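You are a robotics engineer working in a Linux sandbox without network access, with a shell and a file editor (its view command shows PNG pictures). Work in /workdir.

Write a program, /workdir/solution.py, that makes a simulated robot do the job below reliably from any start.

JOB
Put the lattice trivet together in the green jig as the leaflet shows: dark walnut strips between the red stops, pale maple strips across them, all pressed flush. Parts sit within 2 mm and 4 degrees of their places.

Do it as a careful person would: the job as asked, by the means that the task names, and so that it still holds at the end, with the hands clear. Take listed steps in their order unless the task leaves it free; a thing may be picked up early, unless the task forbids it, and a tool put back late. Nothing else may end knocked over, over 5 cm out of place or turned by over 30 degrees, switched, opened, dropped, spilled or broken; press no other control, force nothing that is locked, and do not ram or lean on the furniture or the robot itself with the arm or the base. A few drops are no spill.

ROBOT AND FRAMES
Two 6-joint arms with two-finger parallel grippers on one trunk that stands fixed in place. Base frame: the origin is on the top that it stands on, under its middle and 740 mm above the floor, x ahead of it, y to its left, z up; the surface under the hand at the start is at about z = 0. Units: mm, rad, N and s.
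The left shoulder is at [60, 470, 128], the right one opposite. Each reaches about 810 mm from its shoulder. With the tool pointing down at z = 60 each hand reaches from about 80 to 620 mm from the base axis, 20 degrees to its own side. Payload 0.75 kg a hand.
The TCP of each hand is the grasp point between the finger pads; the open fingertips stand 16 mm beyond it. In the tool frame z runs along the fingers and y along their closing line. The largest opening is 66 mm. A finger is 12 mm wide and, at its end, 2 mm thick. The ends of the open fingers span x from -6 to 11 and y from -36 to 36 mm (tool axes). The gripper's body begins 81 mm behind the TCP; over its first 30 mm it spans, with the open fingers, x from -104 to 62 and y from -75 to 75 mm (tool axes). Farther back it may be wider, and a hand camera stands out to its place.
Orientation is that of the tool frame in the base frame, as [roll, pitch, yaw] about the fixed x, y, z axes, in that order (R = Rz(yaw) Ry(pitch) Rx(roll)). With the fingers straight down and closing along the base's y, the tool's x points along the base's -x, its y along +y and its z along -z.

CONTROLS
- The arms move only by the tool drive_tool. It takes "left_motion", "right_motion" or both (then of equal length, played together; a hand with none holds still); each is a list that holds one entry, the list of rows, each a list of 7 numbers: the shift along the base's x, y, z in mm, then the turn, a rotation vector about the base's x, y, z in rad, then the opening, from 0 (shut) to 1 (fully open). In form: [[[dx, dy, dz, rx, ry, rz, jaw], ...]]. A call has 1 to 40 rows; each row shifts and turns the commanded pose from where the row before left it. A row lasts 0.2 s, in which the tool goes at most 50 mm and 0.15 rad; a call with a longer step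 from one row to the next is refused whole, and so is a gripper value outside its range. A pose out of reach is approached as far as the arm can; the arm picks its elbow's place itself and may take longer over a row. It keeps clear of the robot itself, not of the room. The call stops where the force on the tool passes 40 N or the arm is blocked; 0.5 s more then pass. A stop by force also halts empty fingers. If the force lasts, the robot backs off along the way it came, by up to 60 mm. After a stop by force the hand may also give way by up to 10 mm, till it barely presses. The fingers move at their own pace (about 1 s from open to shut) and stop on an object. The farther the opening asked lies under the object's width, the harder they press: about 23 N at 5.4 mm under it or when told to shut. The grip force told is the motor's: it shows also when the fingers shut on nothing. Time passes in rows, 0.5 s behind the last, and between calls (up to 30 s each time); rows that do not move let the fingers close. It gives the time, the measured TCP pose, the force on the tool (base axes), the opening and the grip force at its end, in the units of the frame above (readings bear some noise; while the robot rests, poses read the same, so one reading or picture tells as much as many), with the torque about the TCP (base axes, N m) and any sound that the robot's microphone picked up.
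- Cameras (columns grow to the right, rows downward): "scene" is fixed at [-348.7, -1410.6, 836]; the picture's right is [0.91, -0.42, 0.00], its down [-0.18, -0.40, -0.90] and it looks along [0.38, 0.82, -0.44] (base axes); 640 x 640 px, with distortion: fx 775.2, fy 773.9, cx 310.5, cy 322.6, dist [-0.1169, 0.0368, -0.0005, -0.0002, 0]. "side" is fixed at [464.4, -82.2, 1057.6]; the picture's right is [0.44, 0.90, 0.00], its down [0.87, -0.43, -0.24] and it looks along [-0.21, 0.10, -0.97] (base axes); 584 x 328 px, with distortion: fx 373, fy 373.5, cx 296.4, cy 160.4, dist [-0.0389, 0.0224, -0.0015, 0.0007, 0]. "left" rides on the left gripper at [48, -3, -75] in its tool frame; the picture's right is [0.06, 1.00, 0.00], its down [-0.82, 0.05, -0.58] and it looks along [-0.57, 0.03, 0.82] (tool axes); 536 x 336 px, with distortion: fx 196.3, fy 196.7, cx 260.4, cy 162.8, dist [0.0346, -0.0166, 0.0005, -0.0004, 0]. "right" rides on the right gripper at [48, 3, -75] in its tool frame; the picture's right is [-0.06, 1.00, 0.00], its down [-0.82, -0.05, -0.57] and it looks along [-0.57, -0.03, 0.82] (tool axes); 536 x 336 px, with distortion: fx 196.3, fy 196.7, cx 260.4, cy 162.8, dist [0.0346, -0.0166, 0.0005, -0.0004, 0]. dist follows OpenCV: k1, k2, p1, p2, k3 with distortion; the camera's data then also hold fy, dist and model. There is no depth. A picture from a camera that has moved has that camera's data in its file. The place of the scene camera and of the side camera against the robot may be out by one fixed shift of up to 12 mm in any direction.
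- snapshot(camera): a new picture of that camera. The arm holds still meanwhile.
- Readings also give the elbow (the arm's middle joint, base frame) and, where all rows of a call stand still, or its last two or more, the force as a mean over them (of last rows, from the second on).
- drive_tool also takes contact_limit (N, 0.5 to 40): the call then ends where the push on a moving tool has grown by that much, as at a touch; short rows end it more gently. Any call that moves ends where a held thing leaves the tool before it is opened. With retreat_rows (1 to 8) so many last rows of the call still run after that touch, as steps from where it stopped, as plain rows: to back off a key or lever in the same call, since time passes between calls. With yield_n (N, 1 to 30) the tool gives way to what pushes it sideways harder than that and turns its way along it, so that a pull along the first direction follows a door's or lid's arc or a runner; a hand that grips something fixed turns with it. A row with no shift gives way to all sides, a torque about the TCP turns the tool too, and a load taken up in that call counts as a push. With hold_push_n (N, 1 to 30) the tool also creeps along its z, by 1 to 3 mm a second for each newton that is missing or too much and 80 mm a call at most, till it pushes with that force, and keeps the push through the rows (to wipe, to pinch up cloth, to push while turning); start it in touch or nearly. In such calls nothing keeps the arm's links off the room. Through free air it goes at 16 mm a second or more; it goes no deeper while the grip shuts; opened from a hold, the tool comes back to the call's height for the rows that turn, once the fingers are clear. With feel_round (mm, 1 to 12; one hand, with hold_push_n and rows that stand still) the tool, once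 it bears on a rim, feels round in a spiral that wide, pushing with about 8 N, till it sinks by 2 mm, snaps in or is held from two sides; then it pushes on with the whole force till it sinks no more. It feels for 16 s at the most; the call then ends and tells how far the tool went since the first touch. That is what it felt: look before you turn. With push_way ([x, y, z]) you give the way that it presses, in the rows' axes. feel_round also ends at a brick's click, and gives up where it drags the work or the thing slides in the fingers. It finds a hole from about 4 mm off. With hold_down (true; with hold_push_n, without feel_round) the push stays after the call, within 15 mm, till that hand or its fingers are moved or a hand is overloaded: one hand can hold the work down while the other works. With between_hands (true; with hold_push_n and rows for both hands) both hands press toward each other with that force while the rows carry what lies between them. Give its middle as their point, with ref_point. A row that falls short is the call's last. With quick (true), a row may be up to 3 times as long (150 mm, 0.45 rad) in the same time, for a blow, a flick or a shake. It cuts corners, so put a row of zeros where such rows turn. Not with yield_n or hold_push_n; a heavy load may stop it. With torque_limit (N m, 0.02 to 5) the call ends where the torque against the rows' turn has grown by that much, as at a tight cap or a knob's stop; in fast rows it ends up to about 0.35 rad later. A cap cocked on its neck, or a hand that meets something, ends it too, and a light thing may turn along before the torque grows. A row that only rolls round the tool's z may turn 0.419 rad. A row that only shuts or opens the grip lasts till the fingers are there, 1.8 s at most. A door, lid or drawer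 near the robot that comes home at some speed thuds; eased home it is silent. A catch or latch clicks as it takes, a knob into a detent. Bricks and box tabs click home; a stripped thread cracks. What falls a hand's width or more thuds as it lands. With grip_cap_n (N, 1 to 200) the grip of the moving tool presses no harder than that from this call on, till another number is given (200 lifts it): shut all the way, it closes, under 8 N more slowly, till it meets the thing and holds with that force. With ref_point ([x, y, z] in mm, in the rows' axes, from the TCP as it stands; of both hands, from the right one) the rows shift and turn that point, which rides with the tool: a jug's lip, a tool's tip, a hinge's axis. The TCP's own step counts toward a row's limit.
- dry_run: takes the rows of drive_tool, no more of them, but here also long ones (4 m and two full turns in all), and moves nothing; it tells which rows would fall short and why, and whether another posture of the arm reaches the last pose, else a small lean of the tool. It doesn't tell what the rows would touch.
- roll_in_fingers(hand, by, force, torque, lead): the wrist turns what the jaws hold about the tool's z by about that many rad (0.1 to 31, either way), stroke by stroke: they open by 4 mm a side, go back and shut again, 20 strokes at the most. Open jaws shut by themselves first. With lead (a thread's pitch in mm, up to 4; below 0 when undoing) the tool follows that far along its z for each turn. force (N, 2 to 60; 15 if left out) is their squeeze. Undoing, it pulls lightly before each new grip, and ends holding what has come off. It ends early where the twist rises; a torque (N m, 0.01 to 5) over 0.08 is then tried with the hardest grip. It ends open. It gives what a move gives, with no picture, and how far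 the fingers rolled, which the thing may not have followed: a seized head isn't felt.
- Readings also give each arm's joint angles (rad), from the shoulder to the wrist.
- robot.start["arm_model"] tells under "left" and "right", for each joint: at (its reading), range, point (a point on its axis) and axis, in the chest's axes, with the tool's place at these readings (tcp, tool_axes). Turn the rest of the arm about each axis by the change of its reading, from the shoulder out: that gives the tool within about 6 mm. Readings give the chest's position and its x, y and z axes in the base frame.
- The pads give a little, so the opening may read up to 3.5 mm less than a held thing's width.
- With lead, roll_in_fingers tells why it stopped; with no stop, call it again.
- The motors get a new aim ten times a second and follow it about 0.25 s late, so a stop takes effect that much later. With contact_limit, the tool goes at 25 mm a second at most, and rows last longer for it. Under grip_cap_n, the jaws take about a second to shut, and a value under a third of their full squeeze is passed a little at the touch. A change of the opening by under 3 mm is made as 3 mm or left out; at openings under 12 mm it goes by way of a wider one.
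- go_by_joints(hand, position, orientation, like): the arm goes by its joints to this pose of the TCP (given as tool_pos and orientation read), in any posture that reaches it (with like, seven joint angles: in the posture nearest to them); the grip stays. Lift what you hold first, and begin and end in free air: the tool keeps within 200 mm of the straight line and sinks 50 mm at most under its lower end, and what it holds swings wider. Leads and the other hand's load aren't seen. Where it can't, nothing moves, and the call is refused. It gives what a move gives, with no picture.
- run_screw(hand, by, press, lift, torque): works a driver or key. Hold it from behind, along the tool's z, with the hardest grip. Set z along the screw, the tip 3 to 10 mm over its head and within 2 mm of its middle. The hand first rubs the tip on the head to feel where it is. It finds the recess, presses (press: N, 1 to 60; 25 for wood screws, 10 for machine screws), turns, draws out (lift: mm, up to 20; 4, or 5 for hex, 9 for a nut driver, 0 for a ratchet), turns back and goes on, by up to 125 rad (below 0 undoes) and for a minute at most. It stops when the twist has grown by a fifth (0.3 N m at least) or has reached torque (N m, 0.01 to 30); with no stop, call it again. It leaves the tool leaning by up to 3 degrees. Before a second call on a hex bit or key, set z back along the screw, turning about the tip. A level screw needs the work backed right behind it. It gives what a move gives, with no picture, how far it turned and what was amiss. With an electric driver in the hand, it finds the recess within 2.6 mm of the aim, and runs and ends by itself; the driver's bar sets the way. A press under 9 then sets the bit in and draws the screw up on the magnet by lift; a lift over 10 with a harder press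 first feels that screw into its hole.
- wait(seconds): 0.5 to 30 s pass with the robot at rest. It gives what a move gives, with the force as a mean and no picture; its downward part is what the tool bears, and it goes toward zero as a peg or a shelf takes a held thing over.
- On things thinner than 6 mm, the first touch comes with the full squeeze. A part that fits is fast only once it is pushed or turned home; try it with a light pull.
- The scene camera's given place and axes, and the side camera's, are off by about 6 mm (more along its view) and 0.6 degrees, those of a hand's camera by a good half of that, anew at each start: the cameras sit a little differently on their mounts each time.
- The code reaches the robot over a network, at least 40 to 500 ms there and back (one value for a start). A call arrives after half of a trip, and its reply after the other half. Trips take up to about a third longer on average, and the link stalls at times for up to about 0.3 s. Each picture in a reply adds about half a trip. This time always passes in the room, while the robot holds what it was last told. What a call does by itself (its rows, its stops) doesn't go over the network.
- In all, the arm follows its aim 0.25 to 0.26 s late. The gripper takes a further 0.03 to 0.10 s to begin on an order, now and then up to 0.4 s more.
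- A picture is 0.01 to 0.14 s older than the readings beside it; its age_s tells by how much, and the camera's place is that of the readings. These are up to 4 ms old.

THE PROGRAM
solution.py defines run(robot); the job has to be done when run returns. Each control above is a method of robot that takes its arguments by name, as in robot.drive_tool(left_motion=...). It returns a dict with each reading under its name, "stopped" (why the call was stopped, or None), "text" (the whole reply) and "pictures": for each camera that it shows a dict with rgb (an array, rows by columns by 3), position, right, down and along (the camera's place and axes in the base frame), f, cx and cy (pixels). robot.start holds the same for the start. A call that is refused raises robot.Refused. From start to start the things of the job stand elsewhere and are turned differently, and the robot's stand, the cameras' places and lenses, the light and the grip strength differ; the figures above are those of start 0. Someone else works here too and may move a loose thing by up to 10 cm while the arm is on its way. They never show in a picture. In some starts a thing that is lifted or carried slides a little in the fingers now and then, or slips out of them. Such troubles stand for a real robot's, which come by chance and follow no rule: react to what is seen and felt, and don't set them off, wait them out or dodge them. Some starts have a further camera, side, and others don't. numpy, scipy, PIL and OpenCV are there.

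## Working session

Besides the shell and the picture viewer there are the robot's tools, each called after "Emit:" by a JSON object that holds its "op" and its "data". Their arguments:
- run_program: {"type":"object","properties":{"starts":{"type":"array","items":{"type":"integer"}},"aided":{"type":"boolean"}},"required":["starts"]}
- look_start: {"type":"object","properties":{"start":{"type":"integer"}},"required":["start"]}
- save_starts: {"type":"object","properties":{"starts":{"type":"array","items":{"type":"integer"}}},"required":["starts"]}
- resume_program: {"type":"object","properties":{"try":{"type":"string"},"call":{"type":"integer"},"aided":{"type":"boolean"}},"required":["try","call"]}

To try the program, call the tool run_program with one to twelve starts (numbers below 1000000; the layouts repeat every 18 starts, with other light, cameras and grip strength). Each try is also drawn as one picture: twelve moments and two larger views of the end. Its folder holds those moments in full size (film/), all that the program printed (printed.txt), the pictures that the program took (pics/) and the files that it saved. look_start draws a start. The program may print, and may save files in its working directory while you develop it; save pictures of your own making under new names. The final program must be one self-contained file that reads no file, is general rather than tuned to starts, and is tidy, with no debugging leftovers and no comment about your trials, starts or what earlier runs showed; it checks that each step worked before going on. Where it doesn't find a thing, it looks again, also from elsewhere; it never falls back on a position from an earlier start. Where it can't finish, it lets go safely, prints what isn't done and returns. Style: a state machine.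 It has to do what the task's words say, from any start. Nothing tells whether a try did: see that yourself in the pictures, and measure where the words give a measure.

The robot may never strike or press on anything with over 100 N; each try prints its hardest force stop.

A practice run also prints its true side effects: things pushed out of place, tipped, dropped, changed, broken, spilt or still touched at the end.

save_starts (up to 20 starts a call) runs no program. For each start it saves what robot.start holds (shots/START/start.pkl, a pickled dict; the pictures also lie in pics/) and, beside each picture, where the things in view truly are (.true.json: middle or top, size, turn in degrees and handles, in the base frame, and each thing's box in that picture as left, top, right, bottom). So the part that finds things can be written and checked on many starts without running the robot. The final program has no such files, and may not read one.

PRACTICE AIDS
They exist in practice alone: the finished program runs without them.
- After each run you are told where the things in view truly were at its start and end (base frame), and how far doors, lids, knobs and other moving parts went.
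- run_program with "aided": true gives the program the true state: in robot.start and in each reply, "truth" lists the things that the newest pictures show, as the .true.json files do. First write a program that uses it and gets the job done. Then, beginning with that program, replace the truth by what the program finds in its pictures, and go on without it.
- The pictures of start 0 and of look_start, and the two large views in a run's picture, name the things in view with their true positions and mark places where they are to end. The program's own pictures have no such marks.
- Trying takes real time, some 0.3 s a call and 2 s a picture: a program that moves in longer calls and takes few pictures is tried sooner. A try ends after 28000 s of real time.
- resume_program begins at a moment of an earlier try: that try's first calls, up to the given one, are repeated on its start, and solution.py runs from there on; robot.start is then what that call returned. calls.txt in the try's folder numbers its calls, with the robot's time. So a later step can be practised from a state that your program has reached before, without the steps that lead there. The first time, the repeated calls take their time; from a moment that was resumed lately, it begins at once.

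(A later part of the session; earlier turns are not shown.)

```bash
cd /workdir; grep -E "slot[01]|== CHECK|no longer|grip walnut|grip maple" runs/054_start620/log.txt | cut -c1-200; grep -n "def is_wood" -B22 -A22 dev/p2.py
```

```text
       grip walnut 208.0 [281.6 284.8   9.6] 1.1 sup 0.9 198 roll 0 like 0.96 [1, 1] truth 208.0 [279.0, 283.0, 9.0] 1.0 tilt 0 [0.0, 18.0]
       grip walnut 208.0 [281.4 281.7   8.5] 1.5 sup 0.12 198 roll 0 like 0.0 [0, 0] truth 208.0 [339.0, 270.0, 9.0] 2.0 tilt 0 [0.0, 18.0]
The strip no longer lies as it did.
       grip walnut 208.0 [341.3 269.7  10.1] 1.3 sup 0.75 198 roll 0 like 0.89 [1, 1] truth 208.0 [339.0, 270.0, 9.0] 2.0 tilt 0 [0.0, 18.0]
       grip walnut 208.0 [341.1 270.5   8.8] 1.0 sup 0.71 198 roll 0 like 0.99 [1, 1] truth 208.0 [339.0, 270.0, 9.0] 2.0 tilt 0 [0.0, 18.0]
The strip no longer lies as it did.
       grip walnut 208.0 [365.4 202.3   8.1] -4.5 sup 0.89 198 roll 0 like 0.79 [1, 1] truth 208.0 [363.0, 202.0, 9.0] -4.0 tilt 0 [0.0, 18.0]
       grip walnut 208.0 [364.7 202.    9. ] -4.2 sup 0.89 198 roll 0 like 0.85 [1, 1] truth 208.0 [363.0, 202.0, 9.0] -4.0 tilt 0 [0.0, 18.0]
== CHECK t=159.5 pic=27
       grip walnut 208.0 [341.1 269.9   9.4] 1.3 sup 0.78 198 roll 0 like 0.9 [1, 1] truth 208.0 [339.0, 270.0, 9.0] 2.0 tilt 0 [0.0, 18.0]
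       grip walnut 208.0 [341.3 270.9   8.4] 1.0 sup 0.7 198 roll 0 like 0.91 [1, 1] truth 208.0 [339.0, 270.0, 9.0] 2.0 tilt 0 [0.0, 18.0]
The strip no longer lies as it did.
       grip walnut 208.0 [419.5 333.6   7.5] 0.4 sup 0.94 198 roll 0 like 0.9 [1, 1] truth 208.0 [416.0, 335.0, 9.0] 1.0 tilt 0 [0.0, 18.0]
       grip walnut 208.0 [418.9 336.6   7.3] 0.2 sup 0.95 198 roll 0 like 0.97 [1, 1] truth 208.0 [416.0, 335.0, 9.0] 1.0 tilt 0 [0.0, 18.0]
== CHECK t=233.6 pic=39
       grip walnut 208.0 [340.9 269.9   9.9] 1.4 sup 0.75 198 roll 0 like 0.97 [1, 1] truth 208.0 [339.0, 270.0, 9.0] 2.0 tilt 0 [0.0, 18.0]
       grip walnut 208.0 [340.9 270.2   9.1] 0.9 sup 0.72 198 roll 0 like 0.93 [1, 1] truth 208.0 [339.0, 270.0, 9.0] 2.0 tilt 0 [0.0, 18.0]
== CHECK t=284.4 pic=46
       grip walnut 124.0 [358.4 246.4   9.7] -1.8 sup 0.99 126 roll 0 like 0.96 [1, 1] truth 124.0 [357.0, 245.0, 9.0] -2.0 tilt 0 [0.0, 18.0]
       grip walnut 124.0 [359.5 244.5   8.3] -2.2 sup 0.93 114 roll 0 like 0.89 [1, 1] truth 124.0 [357.0, 245.0, 9.0] -2.0 tilt 0 [0.0, 18.0]
== CHECK t=333.4 pic=52
       grip walnut 124.0 [445.5 418.4   7.4] 24.0 sup 1.0 122 roll 0 like 0.85 [1, 1] truth 124.0 [442.0, 417.0, 9.0] 25.0 tilt 0 [0.0, 18.0]
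       grip walnut 124.0 [445.1 418.5   7. ] 23.9 sup 0.97 115 roll 0 like 0.95 [1, 1] truth 124.0 [442.0, 417.0, 9.0] 25.0 tilt 0 [0.0, 18.0]
== CHECK t=400.2 pic=59
== CHECK t=402.6 pic=60
       grip maple 208.0 [ 341.1 -127.1    8.3] -0.4 sup 1.0 176 roll 0 like 0.92 [1, 1] truth 208.0 [341.0, -127.0, 9.0] 0.0 tilt 0 [0.0, 18.0]
       grip maple 208.0 [ 341.4 -126.5    8. ] -0.5 sup 1.0 176 roll 0 like 0.88 [1, 1] truth 208.0 [341.0, -127.0, 9.0] 0.0 tilt 0 [0.0, 18.0]
== CHECK t=467.7 pic=67
       grip maple 208.0 [ 354.9 -224.5    8.2] 0.9 sup 1.0 176 roll 0 like 0.94 [1, 1] truth 208.0 [357.0, -225.0, 9.0] 2.0 tilt 0 [0.0, 18.0]
       grip maple 208.0 [ 355.5 -225.1    9.3] 0.9 sup 1.0 176 roll 0 like 0.9 [1, 1] truth 208.0 [357.0, -225.0, 9.0] 2.0 tilt 0 [0.0, 18.0]
== CHECK t=533.1 pic=74
       grip maple 208.0 [ 358.1 -261.6    8.3] 1.7 sup 1.0 176 roll 0 like 0.92 [1, 1] truth 208.0 [359.0, -264.0, 9.0] 2.0 tilt 0 [0.0, 18.0]
       grip maple 208.0 [ 358.5 -263.8    9.4] 1.5 sup 1.0 176 roll 0 like 0.75 [1, 1] truth 208.0 [359.0, -264.0, 9.0] 2.0 tilt 0 [0.0, 18.0]
       grip maple 208.0 [131.8 -86.8   8.2] -90.7 sup 1.0 176 roll 0 like 0.91 [1, 1] truth 208.0 [132.0, -88.0, 9.0] 90.0 tilt 0 [0.0, 18.0]
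       grip maple 208.0 [132.3 -86.1   7.3] -91.0 sup 1.0 176 roll 0 like 0.79 [1, 1] truth 208.0 [132.0, -88.0, 9.0] 90.0 tilt 0 [0.0, 18.0]
== CHECK t=648.6 pic=85
       grip maple 124.0 [ 381.5 -172.6    9. ] 8.0 sup 1.0 108 roll 0 like 0.91 [1, 1] truth 124.0 [382.0, -173.0, 9.0] 9.0 tilt 0 [0.0, 18.0]
       grip maple 124.0 [ 381.7 -171.6    7.8] 8.2 sup 1.0 108 roll 0 like 0.9 [1, 1] truth 124.0 [382.0, -173.0, 9.0] 9.0 tilt 0 [0.0, 18.0]
== CHECK t=701.2 pic=92
       grip maple 124.0 [ 349.1 -337.7    9.8] -27.9 sup 1.0 108 roll 0 like 0.91 [1, 1] truth 124.0 [350.0, -337.0, 9.0] -27.0 tilt 0 [0.0, 18.0]
       grip maple 124.0 [ 349.4 -338.     8.9] -27.9 sup 1.0 108 roll 0 like 0.89 [1, 1] truth 124.0 [350.0, -337.0, 9.0] -27.0 tilt 0 [0.0, 18.0]
       grip maple 124.0 [212.  -29.4   9.5] -90.5 sup 1.0 108 roll 0 like 0.83 [1, 1] truth 124.0 [211.0, -31.0, 9.0] 90.0 tilt 0 [0.0, 18.0]
       grip maple 124.0 [210.3 -32.2   8.6] -90.6 sup 1.0 108 roll 0 like 0.85 [1, 1] truth 124.0 [211.0, -31.0, 9.0] 90.0 tilt 0 [0.0, 18.0]
== CHECK t=792.0 pic=101
== CHECK t=794.6 pic=102
200-        axes = np.array([data["right"], data["down"], data["along"]]).T
201-        self.read_pose = frame(data["position"], Rotation.from_matrix(axes).as_matrix())
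202-        self.free = np.ones(self.rgb.shape[:2], np.uint8)
203-
204-    def project(self, camera, points):
205-        local = (points - camera[:3, 3]) @ camera[:3, :3]
206-        depth = np.maximum(local[..., 2], 0.3 * np.linalg.norm(local, axis=-1))
207-        x, y = local[..., 0] / depth, local[..., 1] / depth
208-        r = np.minimum(x * x + y * y, 3.0)
209-        k1, k2, p1, p2, k3 = self.dist
210-        scale = 1 + r * (k1 + r * (k2 + r * k3))
211-        return np.stack([x * scale + 2 * p1 * x * y + p2 * (r + 2 * x * x),
212-                         y * scale + 2 * p2 * x * y + p1 * (r + 2 * y * y)], -1) * self.focal + self.middle
213-
214-    def colours(self, pixels):
215-        return cv2.remap(self.rgb, pixels.astype(np.float32), None, cv2.INTER_LINEAR,
216-                         borderMode=cv2.BORDER_REPLICATE)
217-
218-    @cached_property
219-    def bench_colour(self):
220-        return np.percentile(self.rgb[self.free > 0], 80, axis=0)
221-
222:    def is_wood(self, wood, colours, light=1.0):
223-        """Whether most of the colours are those of a wood, on a face that gets this share of the light."""
224-        # Against the lit bench, maple is as bright and no redder; walnut is dark and, unlike a shadow, purplish.
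225-        red, green, blue = np.median(colours.reshape(-1, 3), axis=0) / self.bench_colour
226-        if wood == MAPLE:
227-            return green > 0.87 * light and red < 1.05 * green
228-        return green < 0.8 and red * blue > 1.04 * green ** 2
229-
230-    def is_free(self, pixels):
231-        """Whether pixels lie in the picture and clear of the fingers."""
232-        x, y = np.moveaxis(np.rint(pixels).astype(int), -1, 0)
233-        rows, columns = self.free.shape
234-        inside = (x > 1) & (x < columns - 2) & (y > 1) & (y < rows - 2)
235-        return inside & (self.free[y * inside, x * inside] > 0)
236-
237-    def hide_fingers(self, mount, opening):
238-        self.free[:] = 1
239-        for side in (-1, 1):
240-            corners = (FINGER_COVER + (0, opening / 2, 0)) * (1, side, 1)
241-            outline = np.concatenate([np.linspace(a, b, 12) for a, b in zip(corners, np.roll(corners, -1, 0))])
242-            cv2.fillPoly(self.free, [np.rint(self.project(mount, outline)).astype(np.int32)], 0)
243-        self.free = cv2.erode(self.free, np.ones((7, 7), np.uint8))
244-
```

```bash
cd /workdir; grep -E "  slot" runs/054_start620/log.txt | cut -c1-200 | head -40; ls runs/054_start620/*.jpg | head -60 | tr '\n' ' '; sed -n 20,160p dev/p2.py
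```

```text
       slot3+0 walnut 208.0 [371.8  30.   21. ] 89.5 sup 0.0 0 roll 0 like 0.0 [0, 0] truth 208.0 [363.0, 202.0, 9.0] -4.0 tilt 0 [0.0, 18.0]
       slot3+0 walnut 208.0 [371.8  30.   21. ] 89.5 sup 0.0 0 roll 0 like 0.0 [0, 0] truth 208.0 [363.0, 202.0, 9.0] -4.0 tilt 0 [0.0, 18.0]
       slot3-1 walnut 208.0 [329.8  30.3  21. ] 89.5 sup 0.0 0 roll 0 like 0.0 [0, 0] truth 208.0 [363.0, 202.0, 9.0] -4.0 tilt 0 [0.0, 18.0]
       slot3-1 walnut 208.0 [329.8  30.3  21. ] 89.5 sup 0.0 0 roll 0 like 0.0 [0, 0] truth 208.0 [363.0, 202.0, 9.0] -4.0 tilt 0 [0.0, 18.0]
       slot3+1 walnut 208.0 [413.8  29.6  21. ] 89.5 sup 0.0 0 roll 0 like 0.0 [0, 0] truth 208.0 [363.0, 202.0, 9.0] -4.0 tilt 0 [0.0, 18.0]
       slot3+1 walnut 208.0 [413.8  29.6  21. ] 89.5 sup 0.0 0 roll 0 like 0.0 [0, 0] truth 208.0 [363.0, 202.0, 9.0] -4.0 tilt 0 [0.0, 18.0]
       slot3+0 walnut 208.0 [371.8  30.   21. ] 89.5 sup 0.0 0 roll 0 like 0.0 [0, 0] truth 208.0 [363.0, 202.0, 9.0] -4.0 tilt 0 [0.0, 18.0]
       slot3+0 walnut 208.0 [371.8  30.   21. ] 89.5 sup 0.0 0 roll 0 like 0.0 [0, 0] truth 208.0 [363.0, 202.0, 9.0] -4.0 tilt 0 [0.0, 18.0]
       slot3-1 walnut 208.0 [330.4  30.4  19.4] 89.5 sup 0.38 24 roll 1 like 0.0 [0, 0] truth 208.0 [363.0, 202.0, 9.0] -4.0 tilt 0 [0.0, 18.0]
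       slot3-1 walnut 208.0 [327.4  31.5  20.1] 89.6 sup 0.41 27 roll 1 like 0.0 [0, 0] truth 208.0 [363.0, 202.0, 9.0] -4.0 tilt 0 [0.0, 18.0]
       slot3+1 walnut 208.0 [413.8  29.6  21. ] 89.5 sup 0.0 0 roll 0 like 0.0 [0, 0] truth 208.0 [363.0, 202.0, 9.0] -4.0 tilt 0 [0.0, 18.0]
       slot3+1 walnut 208.0 [413.8  29.6  21. ] 89.5 sup 0.0 0 roll 0 like 0.0 [0, 0] truth 208.0 [363.0, 202.0, 9.0] -4.0 tilt 0 [0.0, 18.0]
       slot3+0 walnut 208.0 [371.7  30.2  20.1] 89.6 sup 0.85 187 roll 0 like 1.0 [1, 0] truth 208.0 [371.0, 30.0, 21.0] -90.0 tilt 0 [12.0, 30.0]
       slot3-1 walnut 208.0 [328.1  30.3  19.8] 89.7 sup 0.41 47 roll 0 like 0.0 [0, 0] truth 208.0 [371.0, 30.0, 21.0] -90.0 tilt 0 [12.0, 30.0]
       slot3-1 walnut 208.0 [327.5  27.7  18.1] 90.7 sup 0.6 51 roll -11 like 0.0 [0, 0] truth 208.0 [371.0, 30.0, 21.0] -90.0 tilt 0 [12.0, 30.0]
       slot3+1 walnut 208.0 [413.8  29.6  21. ] 89.5 sup 0.0 0 roll 0 like 0.0 [0, 0] truth 208.0 [371.0, 30.0, 21.0] -90.0 tilt 0 [12.0, 30.0]
       slot3+1 walnut 208.0 [413.8  29.6  21. ] 89.5 sup 0.0 0 roll 0 like 0.0 [0, 0] truth 208.0 [371.0, 30.0, 21.0] -90.0 tilt 0 [12.0, 30.0]
       slot3-1 walnut 208.0 [329.6  30.5  20.4] 89.5 sup 0.95 189 roll -2 like 0.92 [1, 0] truth 208.0 [329.0, 30.0, 21.0] -90.0 tilt 0 [12.0, 30.0]
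       slot3+1 walnut 208.0 [413.6  29.8  19.7] 89.6 sup 0.96 187 roll -2 like 0.97 [1, 0] truth 208.0 [413.0, 30.0, 21.0] -90.0 tilt 0 [12.0, 30.0]
       slot3-2 walnut 124.0 [288.2  30.7  20.3] 89.3 sup 0.97 105 roll 0 like 0.99 [0, 0] truth 124.0 [287.0, 30.0, 21.0] -90.0 tilt 0 [12.0, 30.0]
       slot3-1 walnut 208.0 [329.8  30.3  20.8] 89.5 sup 0.98 97 roll 0 like 0.83 [1, 0] truth 208.0 [329.0, 30.0, 21.0] -90.0 tilt 0 [12.0, 30.0]
       slot3-2 walnut 124.0 [288.5  30.5  20.7] 89.6 sup 0.95 24 roll 1 like 0.0 [0, 0] truth 124.0 [287.0, 30.0, 21.0] -90.0 tilt 0 [12.0, 30.0]
       slot3-2 walnut 124.0 [289.1  30.5  21.3] 90.3 sup 0.95 24 roll 2 like 0.0 [0, 0] truth 124.0 [287.0, 30.0, 21.0] -90.0 tilt 0 [12.0, 30.0]
       slot3+1 walnut 208.0 [413.8  29.7  20.8] 89.6 sup 0.95 108 roll 0 like 0.75 [1, 0] truth 208.0 [413.0, 30.0, 21.0] -90.0 tilt 0 [12.0, 30.0]
       slot3+0 walnut 208.0 [371.5  30.1  20.2] 89.4 sup 0.88 189 roll -1 like 0.99 [1, 0] truth 208.0 [371.0, 30.0, 21.0] -90.0 tilt 0 [12.0, 30.0]
       slot3+2 walnut 124.0 [455.3  29.3  20.3] 89.5 sup 1.0 26 roll 0 like 0.0 [1, 0] truth 124.0 [455.0, 30.0, 21.0] -90.0 tilt 0 [12.0, 30.0]
       slot3+2 walnut 124.0 [455.   29.5  20.6] 89.6 sup 1.0 24 roll 0 like 0.0 [0, 0] truth 124.0 [455.0, 30.0, 21.0] -90.0 tilt 0 [12.0, 30.0]
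       slot3+2 walnut 124.0 [455.7  29.3  20.7] 89.5 sup 0.97 31 roll 0 like 0.72 [0, 0] truth 124.0 [455.0, 30.0, 21.0] -90.0 tilt 0 [12.0, 30.0]
       slot3-2 walnut 124.0 [288.4  30.8  20.2] 89.5 sup 0.93 105 roll 0 like 0.99 [0, 0] truth 124.0 [287.0, 30.0, 21.0] -90.0 tilt 0 [12.0, 30.0]
       slot4-1 maple 208.0 [371.4 -12.1  20.1] -0.5 sup 1.0 101 roll 0 like 0.92 [0, 1] truth 208.0 [370.0, -12.0, 21.0] 0.0 tilt 0 [12.0, 30.0]
       slot4+0 maple 208.0 [371.7  30.1  20.2] -0.4 sup 1.0 100 roll 0 like 0.9 [0, 1] truth 208.0 [370.0, 30.0, 21.0] 0.0 tilt 0 [12.0, 30.0]
       slot4+1 maple 208.0 [372.1  72.   19.7] -0.4 sup 1.0 99 roll 0 like 0.83 [0, 1] truth 208.0 [370.0, 72.0, 21.0] -180.0 tilt 0 [12.0, 30.0]
       slot4-2 maple 124.0 [371.1 -54.3  20.7] -0.5 sup 1.0 71 roll 0 like 0.87 [0, 1] truth 124.0 [370.0, -55.0, 21.0] 0.0 tilt 0 [12.0, 30.0]
       slot4+0 maple 208.0 [372.   30.2  20.2] -0.6 sup 1.0 66 roll 0 like 0.92 [1, 1] truth 208.0 [371.0, 30.0, 21.0] 0.0 tilt 0 [12.0, 30.0]
       slot4+2 maple 124.0 [372.4 114.1  21.5] -0.4 sup 1.0 12 roll 0 like 0.0 [0, 0] truth 124.0 [370.0, 115.0, 21.0] 180.0 tilt 0 [12.0, 30.0]
       slot4+2 maple 124.0 [372.4 114.4  21.4] 0.1 sup 1.0 12 roll 0 like 0.0 [0, 0] truth 124.0 [370.0, 115.0, 21.0] 180.0 tilt 0 [12.0, 30.0]
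       slot4-2 maple 124.0 [371.2 -54.   21.5] -0.9 sup 0.97 32 roll 0 like 0.94 [0, 1] truth 124.0 [370.0, -54.0, 21.0] 0.0 tilt 0 [12.0, 30.0]
       slot4-1 maple 208.0 [371.4 -12.1  20.3] -0.5 sup 1.0 103 roll 0 like 0.92 [0, 1] truth 208.0 [371.0, -12.0, 21.0] 0.0 tilt 0 [12.0, 30.0]
       slot4+1 maple 208.0 [372.1  72.2  20.9] -0.5 sup 1.0 40 roll 0 like 0.83 [1, 1] truth 208.0 [371.0, 72.0, 21.0] 180.0 tilt 0 [12.0, 30.0]
       slot4+2 maple 124.0 [372.5 114.2  21.2] -0.5 sup 1.0 72 roll 0 like 0.88 [0, 1] truth 124.0 [370.0, 115.0, 21.0] 180.0 tilt 0 [12.0, 30.0]
runs/054_start620/v009spot.jpg runs/054_start620/v010spot.jpg runs/054_start620/v011spot.jpg runs/054_start620/v012spot.jpg runs/054_start620/v013spot.jpg runs/054_start620/v014spot.jpg runs/054_start620/v015spot.jpg runs/054_start620/v016grip.jpg runs/054_start620/v017grip.jpg runs/054_start620/v018slot3+0.jpg runs/054_start620/v018slot3+1.jpg runs/054_start620/v018slot3-1.jpg runs/054_start620/v018spot.jpg runs/054_start620/v019grip.jpg runs/054_start620/v020grip.jpg runs/054_start620/v021slot3+0.jpg runs/054_start620/v021slot3+1.jpg runs/054_start620/v021slot3-1.jpg runs/054_start620/v021spot.jpg runs/054_start620/v022grip.jpg runs/054_start620/v023grip.jpg runs/054_start620/v024held.jpg runs/054_start620/v025held.jpg runs/054_start620/v026held.jpg runs/054_start620/v028slot3+0.jpg runs/054_start620/v029grip.jpg runs/054_start620/v030grip.jpg runs/054_start620/v031slot3+1.jpg runs/054_start620/v031slot3-1.jpg runs/054_start620/v031spot.jpg runs/054_start620/v032grip.jpg runs/054_start620/v033grip.jpg runs/054_start620/v034held.jpg runs/054_start620/v035held.jpg runs/054_start620/v036held.jpg runs/054_start620/v037held.jpg runs/054_start620/v038held.jpg runs/054_start620/v040slot3-1.jpg runs/054_start620/v041grip.jpg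 runs/054_start620/v042grip.jpg runs/054_start620/v043held.jpg runs/054_start620/v044held.jpg runs/054_start620/v045held.jpg runs/054_start620/v047slot3+1.jpg runs/054_start620/v048grip.jpg runs/054_start620/v049grip.jpg runs/054_start620/v050held.jpg runs/054_start620/v051held.jpg runs/054_start620/v052held.jpg runs/054_start620/v053slot3-2.jpg runs/054_start620/v054grip.jpg runs/054_start620/v055grip.jpg runs/054_start620/v056held.jpg runs/054_start620/v057held.jpg runs/054_start620/v058held.jpg runs/054_start620/v060slot3+0.jpg runs/054_start620/v060slot3+1.jpg runs/054_start620/v060slot3+2.jpg runs/054_start620/v060slot3-1.jpg runs/054_start620/v060slot3-2.jpg     faces: np.ndarray
    kind: np.ndarray
    boxes: np.ndarray


def shape_of(parts):
    """Builds a Shape from convex parts, each a kind and its corners."""
    boxes = np.array([[np.min(c, axis=0), np.max(c, axis=0)] for _, c in parts], float)
    rows = []
    for kind, corners in parts:
        hull = ConvexHull(corners)
        for i, simplex in enumerate(hull.simplices):
            for k, j in enumerate(hull.neighbors[i]):
                one, other = hull.equations[i, :3], hull.equations[j, :3]
                a, b = hull.points[np.delete(simplex, k)]
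                length = np.linalg.norm(b - a)
                if j < i or one @ other > 0.999 or length < 6:
                    continue
                for s in np.linspace(2, length - 2, int(length / SPACING)):
                    rows.append(np.r_[a + (b - a) * s / length, (b - a) / length, one, other, kind])
    rows = np.array(rows)
    point, faces = rows[:, :3], rows[:, 6:12].reshape(-1, 2, 3)
    keep = np.ones(len(rows), bool)
    if len({kind for kind, _ in parts}) == 1:
        # Where two parts of one piece of wood meet, there is no edge.
        for k in (0, 1):
            probe = (point + 0.2 * faces[:, k] - 0.1 * faces[:, 1 - k])[:, None]
            square = abs(faces[:, k]).max(1) > 0.99
            keep &= ~(square & ((probe > boxes[:, 0]) & (probe < boxes[:, 1])).all(2).any(1))
    return Shape(point[keep], rows[keep, 3:6], faces[keep], rows[keep, 12].astype(int), boxes)


def box_corners(xs, ys, zs):
    return list(itertools.product(xs, ys, zs))


def jig_shape():
    parts = [(PLATE, box_corners((-PLATE_HALF, PLATE_HALF), (-PLATE_HALF, PLATE_HALF), (-PLATE_TOP, 0)))]
    for x, y in itertools.product((np.arange(4) - 1.5) * PITCH, repeat=2):
        corners = []
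        for half, zs in ((BLOCK_HALF, (0, BLOCK_TOP - CHAMFER)), (BLOCK_HALF - CHAMFER, (BLOCK_TOP,))):
            corners += box_corners((x - half, x + half), (y - half, y + half), zs)
        parts.append((BLOCK, corners))
    for row, side in itertools.product(range(-2, 3), (-1, 1)):
        y = (LONG if abs(row) < 2 else SHORT) / 2 + 0.4
        section = ((y, 0), (y, 3.2), (y + 1.4, 4.6), (y + 8.8, 4.6), (y + 8.8, 0))
        parts.append((STOP, [(row * PITCH + x, side * v, z) for x in (-6, 6) for v, z in section]))
    return shape_of(parts)


def notch_places(length):
    count = int(length / PITCH) + 1
    return (np.arange(count) - (count - 1) / 2) * PITCH


def strip_shape(wood, length):
    """Walnut strips have their notches up, maple strips down."""
    up = 1 if wood == WALNUT else -1
    sides, half = (-WIDTH / 2, WIDTH / 2), HEIGHT / 2
    parts = [(wood, box_corners((-length / 2, length / 2), sides, (-up * half, 0)))]
    notches = notch_places(length)
    for a, b in zip(np.r_[-length / 2, notches + NOTCH / 2], np.r_[notches - NOTCH / 2, length / 2]):
        top = (a + CHAMFER * (a > -length / 2), b - CHAMFER * (b < length / 2))
        parts.append((wood, box_corners((a, b), sides, (0, up * (half - CHAMFER)))
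                      + box_corners(top, sides, (up * half,))))
    return shape_of(parts)


JIG = jig_shape()
STOPS = slice(-10, None)
STRIPS = {(wood, length): strip_shape(wood, length)
          for wood in (WALNUT, MAPLE) for length in (LONG, SHORT)}

# One finger's outline as the hand camera sees it, y counted from its pad outward.
FINGER_FAR = np.array([[-1.9, 0.1, 16.6], [-16.4, 4.1, -23.4]])
FINGER_END = np.array([[-1.9, 0.1, 16.6], [7.5, 0.1, 16.6]])
FINGER_NEAR = np.array([[7.9, 2.0, 16.6], [14.2, 14.3, -13.4]])
FINGER_COVER = np.array([[-30.0, 7.0, -58.0], [-1.9, 0.1, 16.6], [7.9, 0.1, 16.6], [7.9, 2.0, 16.6],
                         [19.2, 23.5, -36.0], [20.0, 110.0, -36.0], [-30.0, 110.0, -58.0]])


@dataclass(eq=False)
class Body:
    """A shape at a pose.  With a covariance, a fit may move it.

    A tracked body is known closely enough for any edge of the picture to count as its own.
    """
    shape: Shape
    pose: np.ndarray
    cov: np.ndarray = None
    tracked: bool = False
    shown: int = 0
    support: float = 0.0
    ends: tuple = (False, False)


class Strip(Body):
    """A strip of the kit at a pose."""

    def __init__(self, wood, length, pose, cov=None, tracked=False):
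        super().__init__(STRIPS[wood, length], pose, cov, tracked)
        self.wood, self.length, self.likeness = wood, length, 0.0
        self.seen_from = None       # the camera's pose, if a search has found it

    @property
    def kind(self):
        return self.wood, self.length

    @property
    def roll(self):
        """By how many quarter turns about its length it is from standing as it is built in."""
        return round(np.arctan2(self.pose[2, 1], self.pose[2, 2]) / QUARTER)

    def is_askew(self):
        """Whether it lies on one of its long edges, as in a notch or against another strip."""
        return abs(self.pose[2, 1:3]).min() > np.sin(25 * DEG)

    def is_upright(self):
        return not self.roll and not self.is_askew()

    def is_raised(self):
        return self.pose[2, 3] > HEIGHT / 2 + 5

    def is_fallen(self):
        """Whether it lies otherwise than upright on the bench."""
        return self.is_raised() or not self.is_upright()

    def bed(self):
        """A frame in its middle with x along it and y level; a slight slope counts as none."""
        slope = np.arcsin(self.pose[2, 0])
        tilt = rotation((0, -slope * (abs(slope) > 2 * DEG), 0))
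        return level(*self.pose[:3, 3], heading(self.pose)) @ frame(axes=tilt)

    def at(self, pose, cov=None, tracked=False):
        return Strip(self.wood, self.length, pose, cov, tracked)

    def facing(self, direction):
        """The strip's pose, turned end for end if its x points against a direction."""
        return self.pose if self.pose[:3, 0] @ direction > 0 else self.pose @ HALF_TURN

    def line(self):
```

```bash
cd /workdir; sed -n 244,522p dev/p2.py
```

```text
    def normals(self, camera, points, tangents, outward):
        """Pixels of edge points, the edges' outward normals there and pixels per mm along them."""
        pixels = self.project(camera, points)
        along = (self.project(camera, points + 0.1 * tangents) - pixels) / 0.1
        scale = np.linalg.norm(along, axis=1) + 1e-9
        normals = along[:, ::-1] * (-1, 1) / scale[:, None]
        side = ((self.project(camera, points + 0.1 * outward) - pixels) * normals).sum(1)
        return pixels, normals * np.where(side < 0, -1, 1)[:, None], scale

    def steps(self, pixels, normals, kinds, reach):
        """Offsets along the normals, and each edge's step there in units of the least that counts."""
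        offsets = np.arange(-reach - 1, reach + 1.01, 0.25)
        probes = pixels[:, None] + offsets[:, None] * normals[:, None]
        colours, free = self.colours(probes), self.is_free(probes)
        change, mean = colours[:, :-8] - colours[:, 8:], (colours[:, :-8] + colours[:, 8:]) / 2 + 1
        steps = (change * EDGE_MIX[kinds][:, None]).sum(2)
        # A change of hue weighs more than one of brightness, which a shadow makes too.
        hue = change - mean * (change.sum(2) / mean.sum(2))[..., None]
        steps = np.where((kinds == ANY)[:, None], np.hypot(change.mean(2), 2 * np.linalg.norm(hue, axis=2)), steps)
        least = EDGE_STEP[kinds] * colours.mean((1, 2)) + np.where(kinds == ANY, 4, 1)
        return offsets[4:-4], steps * free[:, :-8] * free[:, 8:] / least[:, None]

    def find_edges(self, pixels, normals, kinds, reach):
        """Searches along each normal; gives the edge's pixel and whether there is one."""
        offsets, steps = self.steps(pixels, normals, kinds, reach)
        best = (steps * np.exp(-0.5 * (offsets / reach) ** 2)).argmax(1)
        peak = steps[np.arange(len(best)), best]
        share = np.maximum(steps - 0.6 * peak[:, None], 0) * (abs(offsets - offsets[best, None]) <= 2)
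        shift = (share * offsets).sum(1) / (share.sum(1) + 1e-9)
        return pixels + shift[:, None] * normals, (peak > 1) & (abs(offsets[best]) < reach)

    def slopes(self, camera, points, normals):
        """How far a point's image moves along its normal for each mm that the point moves."""
        pixels = self.project(camera, points)
        return np.stack([((self.project(camera, points + 0.01 * axis) - pixels) * normals).sum(1) / 0.01
                         for axis in np.eye(3)], 1)

    def plan_view(self, camera, ground):
        """Colours at a grid of world points, and where the picture shows them well."""
        pixels = self.project(camera, ground)
        rays = ground - camera[:3, 3]
        rays /= np.linalg.norm(rays, axis=-1, keepdims=True)
        return self.colours(pixels) + 1, self.is_free(pixels) & (rays[..., 2] < -0.3) & (rays @ camera[:3, 2] > 0.5)


def crosses_boxes(eye, points, body, margin, beyond, parts=slice(None)):
    """Whether the rays from the eye to the points (or on, beyond them) pass through parts of a body."""
    back = inverse(body.pose)
    start = apply(back, eye)
    rays = (apply(back, points) - start)[:, None] + 1e-9
    one = (body.shape.boxes[parts, 0] - margin - start) / rays
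    other = (body.shape.boxes[parts, 1] + margin - start) / rays
    enter, leave = np.minimum(one, other).max(2), np.maximum(one, other).min(2)
    return ((enter < leave) & (leave > 0) & (beyond | (enter < 1))).any(1)


def visible_edges(picture, camera, body, others):
    """A body's edge points that the picture should show, with pixels, normals, kinds and weights."""
    shape, eye = body.shape, camera[:3, 3]
    facing = np.einsum("ij,ikj->ik", apply(inverse(body.pose), eye) - shape.point, shape.faces)
    use = facing[:, 0] * facing[:, 1] < 0
    outward = shape.faces.sum(1)
    if shape.kind[0] == MAPLE and not body.tracked:
        # Maple hardly stands out from the bench, but its lit top does from all around it.
        lit = (shape.faces @ body.pose[2, :3] > 0.5) & (abs(shape.faces).max(2) > 0.99) & (facing > 0)
        use = lit.sum(1) == 1
        outward = (shape.faces * ~lit[..., None]).sum(1)
    index = np.flatnonzero(use)
    points = apply(body.pose, shape.point[index])
    rays = points - eye
    use = picture.is_free(picture.project(camera, points))
    use &= rays @ camera[:3, 2] > 0.5 * np.linalg.norm(rays, axis=1)
    index, points = index[use], points[use]
    use = ~crosses_boxes(eye, points, body, -0.8, False)
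    kinds = np.where(body.tracked, ANY, shape.kind[index])
    if shape.kind[0] == WALNUT or body.tracked:
        # An edge with more of the same strip behind it shows only at the teeth of a walnut strip.
        backed, rays = crosses_boxes(eye, points, body, -0.8, True), points - eye
        kinds[backed & (np.hypot(*rays[:, :2].T) > -rays[:, 2])] = TOOTH
        use &= ~backed | (body.tracked and shape.kind[0] == WALNUT) & (abs(shape.tangent[index, 1]) > 0.9)
    for other in others:
        alike = shape.kind[0] == other.shape.kind[0] and (body.tracked or shape.kind[0] == WALNUT)
        if other is not body:
            use &= ~crosses_boxes(eye, points, other, 1.0, shape is JIG or alike)
        if body.tracked and other.shape is JIG:
            use &= ~crosses_boxes(eye, points, other, 2.5, True, STOPS)
    index, points = index[use], points[use]
    axes = body.pose[:3, :3].T
    pixels, normals, scale = picture.normals(camera, points, shape.tangent[index] @ axes, outward[index] @ axes)
    return index, pixels, normals, kinds[use], np.minimum(1, scale * SPACING / 4)


def fit(picture, camera, camera_cov, bodies, reaches, blockers=()):
    """Moves the camera and the loose bodies till the bodies' edges lie on the picture's.

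    The edges are searched within each of the reaches (pixels) in turn.  Each body gets its
    pose, covariance and the share of its edges that the picture bears out.  Returns the
    camera's pose.
    """
    eye = Body(None, camera, camera_cov)
    loose = [b for b in [eye, *bodies] if b.cov is not None]
    column = {id(b): 6 * i for i, b in enumerate(loose)}
    expected = [b.pose for b in loose]
    size = 6 * len(loose) + len(EDGE_STEP)
    prior = np.eye(size) / 0.3 ** 2
    for i, b in enumerate(loose):
        prior[6 * i:6 * i + 6, 6 * i:6 * i + 6] = np.linalg.inv(b.cov)
    # Blur and glare make each kind of thing look a little larger or smaller than it is.
    swell = np.zeros(len(EDGE_STEP))
    information = prior
    for reach in reaches:
        edges = []
        for body in bodies:
            index, pixels, normals, kinds, weight = visible_edges(picture, eye.pose, body, [*bodies, *blockers])
            body.shown, body.support, body.ends = len(index), 0.0, (False, False)
            if len(index):
                target, found = picture.find_edges(pixels, normals, kinds, reach)
                edges.append((body, index, target, normals, kinds, weight, found))
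        for _ in range(3):
            information = prior.copy()
            pull = prior @ np.concatenate([gap(e, b.pose) for e, b in zip(expected, loose)] + [-swell])
            for body, index, target, normals, kinds, weight, found in edges:
                points = apply(body.pose, body.shape.point[index])
                miss = ((target - picture.project(eye.pose, points)) * normals).sum(1) - swell[kinds]
                slopes = picture.slopes(eye.pose, points, normals)
                rows = np.zeros((len(index), size))
                rows[np.arange(len(index)), 6 * len(loose) + kinds] = 1
                for sign, b in ((-1, eye), (1, body)):
                    if id(b) in column:
                        rows[:, column[id(b)]:column[id(b)] + 6] = sign * np.c_[
                            slopes, np.cross(points - b.pose[:3, 3], slopes)]
                noise = reach / 5
                trust = found * weight / (noise ** 2 + miss ** 2)
                information += rows.T @ (rows * trust[:, None])
                pull += rows.T @ (trust * miss)
            change = np.linalg.solve(information, pull)
            for i, b in enumerate(loose):
                b.pose = moved(b.pose, change[6 * i:6 * i + 6])
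            swell += change[6 * len(loose):]
    cov = np.linalg.inv(information)
    for i, b in enumerate(loose):
        b.cov = cov[6 * i:6 * i + 6, 6 * i:6 * i + 6]
    for body, index, target, normals, kinds, weight, found in edges:
        miss = ((target - picture.project(eye.pose, apply(body.pose, body.shape.point[index]))) * normals).sum(1)
        good = found & (abs(miss - swell[kinds]) < 1.3)
        body.support = float(weight @ good / weight.sum())
        if body.shape is not JIG and good.any():
            body.ends = ends_shown(picture, body, index[good], target[good], normals[good])
    return eye.pose


def ends_shown(picture, strip, index, pixels, normals):
    """For each end of a strip: whether its edge was found, with another colour beyond it."""
    shape, kind = strip.shape, strip.wood
    probes = pixels[:, None] + np.array([-2.0, 3.0, 6.0])[:, None] * normals[:, None]
    colours = picture.colours(probes)
    tone = colours @ EDGE_MIX[kind]
    plain = np.median(tone[:, 0]) - tone[:, 1:].max(1) > EDGE_STEP[kind] * colours.mean()
    across = abs(shape.tangent[index, 1 + strip.roll % 2]) > 0.9
    plain = (plain | strip.tracked) & picture.is_free(probes[:, 1]) & across
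    x = shape.point[index, 0] / shape.boxes[0, 1, 0]
    return tuple(bool((plain & (side * x > 0.999)).sum() >= 2) for side in (-1, 1))


# ---------------------------------------------------------------- finding things

def find_mount(picture, nominal, opening):
    """Where the camera truly sits on the tool, from the fingertips in its picture; or None."""
    points, tangents, outward = [], [], []
    for side in (-1, 1):
        for (a, b), count in ((FINGER_FAR, 14), (FINGER_END, 8), (FINGER_NEAR, 14)):
            for share in np.linspace(0.15, 0.85, count):
                point = a + (b - a) * share
                points.append((point + (0, opening / 2, 0)) * (1, side, 1))
                tangents.append((b - a) * (1, side, 1) / np.linalg.norm(b - a))
                outward.append((point - (3, 4, 4)) * (1, side, 1))
    points, tangents, outward = np.array(points), np.array(tangents), np.array(outward)
    kinds = np.full(len(points), FINGER)
    _, normals, _ = picture.normals(nominal, points, tangents, outward)
    shifts = np.array(list(itertools.product(np.arange(-11, 11.1, 1.0), np.arange(-11, 11.1, 1.0),
                                             np.arange(-14, 14.1, 2.0))))
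    pixels = picture.project(nominal, points - shifts[:, None])
    inner, outer = (picture.colours(pixels + s * normals).mean(2) + 5 for s in (-2.0, 2.0))
    mount = frame(nominal[:3, 3] + shifts[np.minimum(np.log(outer / inner), 0.7).sum(1).argmax()], nominal[:3, :3])
    prior = np.linalg.inv(spread(nominal, 5, 0.3))
    for reach in (4, 3, 2.5, 2.5):
        pixels, normals, _ = picture.normals(mount, points, tangents, outward)
        target, found = picture.find_edges(pixels, normals, kinds, reach)
        miss = ((target - pixels) * normals).sum(1)
        slopes = picture.slopes(mount, points, normals)
        rows = -np.c_[slopes, np.cross(points - mount[:3, 3], slopes)]
        trust = found / ((reach / 4) ** 2 + miss ** 2)
        mount = moved(mount, np.linalg.solve(prior + rows.T @ (rows * trust[:, None]),
                                             prior @ gap(nominal, mount) + rows.T @ (trust * miss)))
    return mount if np.mean(found & (abs(miss) < 0.8)) > 0.7 else None


def ground_grid(middle, half, step, z):
    ticks = np.arange(-half, half + 0.1, step)
    x, y = np.meshgrid(middle[0] + ticks, middle[1] + ticks)
    return np.stack([x, y, np.full_like(x, z)], -1)


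def greenness(colours):
    red, green, blue = np.moveaxis(colours, -1, 0)
    return ((2 * green - red - blue) > 0.055 * colours.sum(-1)) & (green > 0.97 * red)


def find_jig(picture, camera):
    """The jig's pose as seen from a roughly known camera pose, or None."""
    step = 3.0
    ground = ground_grid(camera[:2, 3] + 150 * camera[:2, 2], 600, step, PLATE_TOP)
    colours, valid = picture.plan_view(camera, ground)
    green = (np.where(greenness(colours), 1, -1) * valid).astype(np.float32)
    around = ground_grid((0, 0), 195, step, 0)
    guesses = []
    for yaw in np.arange(-45, 45, 3) * DEG:
        local = abs(apply(level(0, 0, 0, -yaw), around)[..., :2])
        block = (abs(local % PITCH - PITCH / 2) < BLOCK_HALF).all(-1) & (local < 2 * PITCH).all(-1)
        out = local.max(-1) - PLATE_HALF
        pattern = np.select([block, out < 0, out < 18], [-2, 1, -0.5]).astype(np.float32)
        score = cv2.filter2D(green, -1, pattern, borderType=cv2.BORDER_CONSTANT)
        guesses.append((score.max(), *ground.reshape(-1, 3)[score.argmax()], yaw))
    _, x, y, z, yaw = max(guesses)
    best, most = None, 0
    for quarter, dx, dy in [(q, *d) for d in ((0, 0), (7, 0), (-7, 0), (0, 7), (0, -7)) for q in (0, 1)]:
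        pose = level(x + dx, y + dy, z, yaw + quarter * np.pi / 2)
        jig = Body(JIG, pose, spread(pose, 12, 4))
        fit(picture, camera, None, [jig], (10, 8, 5, 3, 2.5))
        if jig.support > most and jig.shown > 250:
            best, most = jig, jig.support
        if quarter and most > 0.85:
            break
    return best.pose if most > 0.7 else None


def bar_guesses(picture, camera, wood, lengths, z, others):
    """Places where the plan view shows a further bar, as (score, strip); one of the wood's colour scores most."""
    step, eye, middle = 2.0, camera[:3, 3], camera[:2, 3] + 200 * camera[:2, 2]
    ground = ground_grid(middle, 280, step, z + (HEIGHT / 2 if wood == MAPLE else 3))
    colours, valid = picture.plan_view(camera, ground)
    if wood == MAPLE:
        tone, flank, enough = np.log(colours[..., 2]), 6, 0.12
    else:
        dark = -np.log(colours[..., 1])
        tone, flank, enough = dark - 0.6 * (colours[..., 0] < 1.12 * colours[..., 1]), 8, 0.4
    # Where a known strip of that wood shows, there is neither a further bar nor anything to mar one's flank.
    known = np.zeros(valid.shape, np.uint8)
    for other in others:
        if other.shape.kind[0] == wood:
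            corners = box_corners(*np.outer((other.length + 2, WIDTH + 2, HEIGHT + 2), (-0.5, 0.5)))
            rays = apply(other.pose, corners) - eye
            cells = (eye + rays * (ground[0, 0, 2] - eye[2]) / rays[:, 2:] - ground[0, 0])[:, :2] / step
            cv2.fillConvexPoly(known, cv2.convexHull(np.rint(cells).astype(np.int32)), 1)
    tone = np.where(valid, tone, np.nan)
    tone = np.dstack([np.where(known, np.nan, tone), np.where(known, -9, tone)]).astype(np.float32)
    size = tone.shape[0]
    centre = (size - 1) / 2
    guesses = []
    for yaw in np.arange(-90, 90, 3.0):
        core, sides = cv2.split(cv2.warpAffine(tone, cv2.getRotationMatrix2D((centre, centre), yaw, 1), (size, size),
                                               borderValue=(np.nan, np.nan)))
        ridge = (np.minimum(np.roll(core, 1, 0), np.roll(core, -1, 0))
                 - np.maximum(np.roll(sides, flank, 0), np.roll(sides, -flank, 0)))
        vote = np.nan_to_num(np.clip(ridge / enough, 0, 1) - 0.4).astype(np.float32)
        for length in lengths:
            inner, outer = (cv2.boxFilter(vote, -1, (int(n / step) | 1, 1), normalize=False,
                                          borderType=cv2.BORDER_CONSTANT) for n in (length, length + 40))
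            score = 2 * inner - outer
            peaks = (score == cv2.dilate(score, np.ones((9, 41), np.uint8))) & (inner > 12)
            for row, col in zip(*np.nonzero(peaks)):
                pose = level(*middle, z, yaw * DEG) @ frame(((col - centre) * step, (row - centre) * step, 0))
                strip = Strip(wood, length, pose)
                along, _ = picture.plan_view(camera, strip.line()[None] + (0, 0, ground[0, 0, 2] - z))
                guesses.append((score[row, col] + 100 * picture.is_wood(wood, along, 0.85), strip))
    return guesses
```

```bash
cd /workdir; python - <<'E'
import cv2,numpy as np
d='runs/054_start620/'
ims=[cv2.imread(d+f) for f in ('v016grip.jpg','v019grip.jpg','v020grip.jpg','v023grip.jpg')]
cv2.imwrite('tmp/a.png',np.vstack([np.hstack(ims[:2]),np.hstack(ims[2:])]))
E
grep -n "EDGE_MIX\s*=\|EDGE_STEP\s*=" -B3 -A4 dev/p1.py dev/p2.py; sed -n 554,640p dev/p2.py
```

```text
dev/p2.py-6-# For each kind of edge: the mix of red, green and blue that is larger inside than
dev/p2.py-7-# outside, and the least step that counts, as a share of the brightness there.
dev/p2.py-8-# A TOOTH of a walnut strip stands out from the notch behind it; ANY is any change of colour.
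dev/p2.py:9:EDGE_MIX = np.array([[1, -1, 0], [1, -1, 0], [-1, 1, 0], [.6, -1.5, .4], [0, 0, 1],
dev/p2.py-10-                     [-.33, -.33, -.33], [.33, .33, .33], [0, 0, 0]], np.float32)
dev/p2.py:11:EDGE_STEP = np.array([0.05, 0.15, 0.05, 0.045, 0.025, 0.2, 0.06, 0.07])
dev/p2.py-12-SPACING = 2.5
dev/p2.py-13-
dev/p2.py-14-
dev/p2.py-15-@dataclass
def track(picture, camera, strip, others):
    """Fits a strip that may have shifted a little: tries many poses by its covariance, refines the best."""
    strip = strip.at(strip.pose, strip.cov, True)
    root, draws = np.linalg.cholesky(strip.cov), np.random.default_rng(0).standard_normal((12000, 6))
    expected = strip.pose
    for scale in (1.0, 0.3):
        index, pixels, normals, kinds, weight = visible_edges(picture, camera, strip, others)
        if len(index) < 10:
            return strip
        offsets, steps = picture.steps(pixels, normals, kinds, 30)
        merit = cv2.GaussianBlur((steps / (2 + abs(steps))).astype(np.float32), (9, 1), 2)
        # The few edges that run across the strip are all that tell its place along it.
        weight = weight * np.where(abs(strip.shape.tangent[index, 1]) > 0.9, 4, 1)
        points = apply(strip.pose, strip.shape.point[index])
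        slopes = picture.slopes(camera, points, normals)
        changes = scale * np.r_[draws, draws[:4000] / 4] @ root.T
        shifts = changes @ np.c_[slopes, np.cross(points - strip.pose[:3, 3], slopes)].T
        columns = np.clip(np.rint((shifts - offsets[0]) * 4), 0, len(offsets) - 1).astype(int)
        unlikely = np.linalg.norm(np.linalg.solve(root, (changes + gap(strip.pose, expected)).T), axis=0)
        score = merit[np.arange(len(index)), columns] @ weight - 1.5 * unlikely
        strip.pose = moved(strip.pose, changes[score.argmax()])
    fit(picture, camera, None, [strip], (2.5, 2.5, 2), others)
    return strip


def refit(picture, camera, strip, others):
    """Fits a loose strip's outline to a picture, from the best of a few starts along its length.

    The outline of a fallen walnut strip tells too little, so then its other edges are fitted too.
    """
    near = picture.focal[0] / np.linalg.norm(strip.pose[:3, 3] - camera[:3, 3])
    doubt = np.sqrt(strip.pose[:3, 0] @ strip.cov[:3, :3] @ strip.pose[:3, 0])
    trials = []
    for shift in (0, -doubt, doubt, -2 * doubt, 2 * doubt):
        trial = strip.at(strip.pose @ frame((shift, 0, 0)), strip.cov)
        fit(picture, camera, None, [trial], (3 + 4 * near, 3 + 2 * near, 3, 2.5), others)
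        trial.likeness = likeness(picture, camera, trial, others)
        trials.append(trial)
        if trial.support < 0.4 or trial.is_clear() and trial.likeness > 0.7:
            break
    best = max(trials, key=Strip.merit)
    if strip.wood == WALNUT and best.is_fallen() and best.support > 0.45 and best.likeness > 0.15:
        best = track(picture, camera, best.at(best.pose, strip.cov + spread(best.pose, (5, 0, 0), 0)), others)
        best.likeness = likeness(picture, camera, best, others)
    return best


def examine(picture, camera, strip, others):
    """Fits a strip that may have fallen: on each of its sides and, over the jig's grooves, on each edge."""
    def trial(bed, roll):
        return refit(picture, camera, strip.at(rolled(bed, roll), spread(bed, (6, 5, 5), (4, 3, 3))), others)

    trials = []
    for quarter in range(4):
        trials.append(trial(strip.bed(), quarter * QUARTER))
        if trials[-1].support < 0.3:
            break
    best = max(trials, key=Strip.merit)
    jig = next(other.pose for other in others if other.shape is JIG)
    if 0.55 < best.support < 0.95 and abs(apply(inverse(jig), best.pose[:3, 3])[:2]).max() < PLATE_HALF - WIDTH:
        trials += [trial(best.bed(), (quarter + 0.5) * QUARTER) for quarter in range(4)]
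    return max(trials, key=Strip.merit)


def coincides(camera, strip, others):
    """Whether a strip would show where a known strip of its wood does."""
    alike = [other for other in others if other.shape.kind[0] == strip.wood]
    return any(crosses_boxes(camera[:3, 3], strip.line(), other, 2, True).mean() > 0.5 for other in alike)


def find_strips(picture, camera, wood, lengths, others, fallen):
    """The further strips of one wood and of these lengths that a picture shows from end to end.

    They stand on the bench or, if they may have fallen, lie on any side and on other things.
    """
    levels = HEIGHT / 2 + np.array([0, 15, 30] if fallen else [0])
    guesses = [guess for z in levels for guess in bar_guesses(picture, camera, wood, lengths, z, others)]
    found, tried = [], []
    for _, guess in sorted(guesses, key=lambda guess: -guess[0]):
        known = [*others, *filter(Strip.is_sure, found)]
        if any(other.kind == guess.kind and abs(other.miss(guess.pose)).max() < 14 for other in tried):
            continue
        if not coincides(camera, guess, known):
            tried.append(guess)
            guess.cov = spread(guess.pose, (6, 5, 2.5), (0.5, 0.8, 3))
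            strip = (examine if fallen else refit)(picture, camera, guess, known)
            if strip.is_clear():
```

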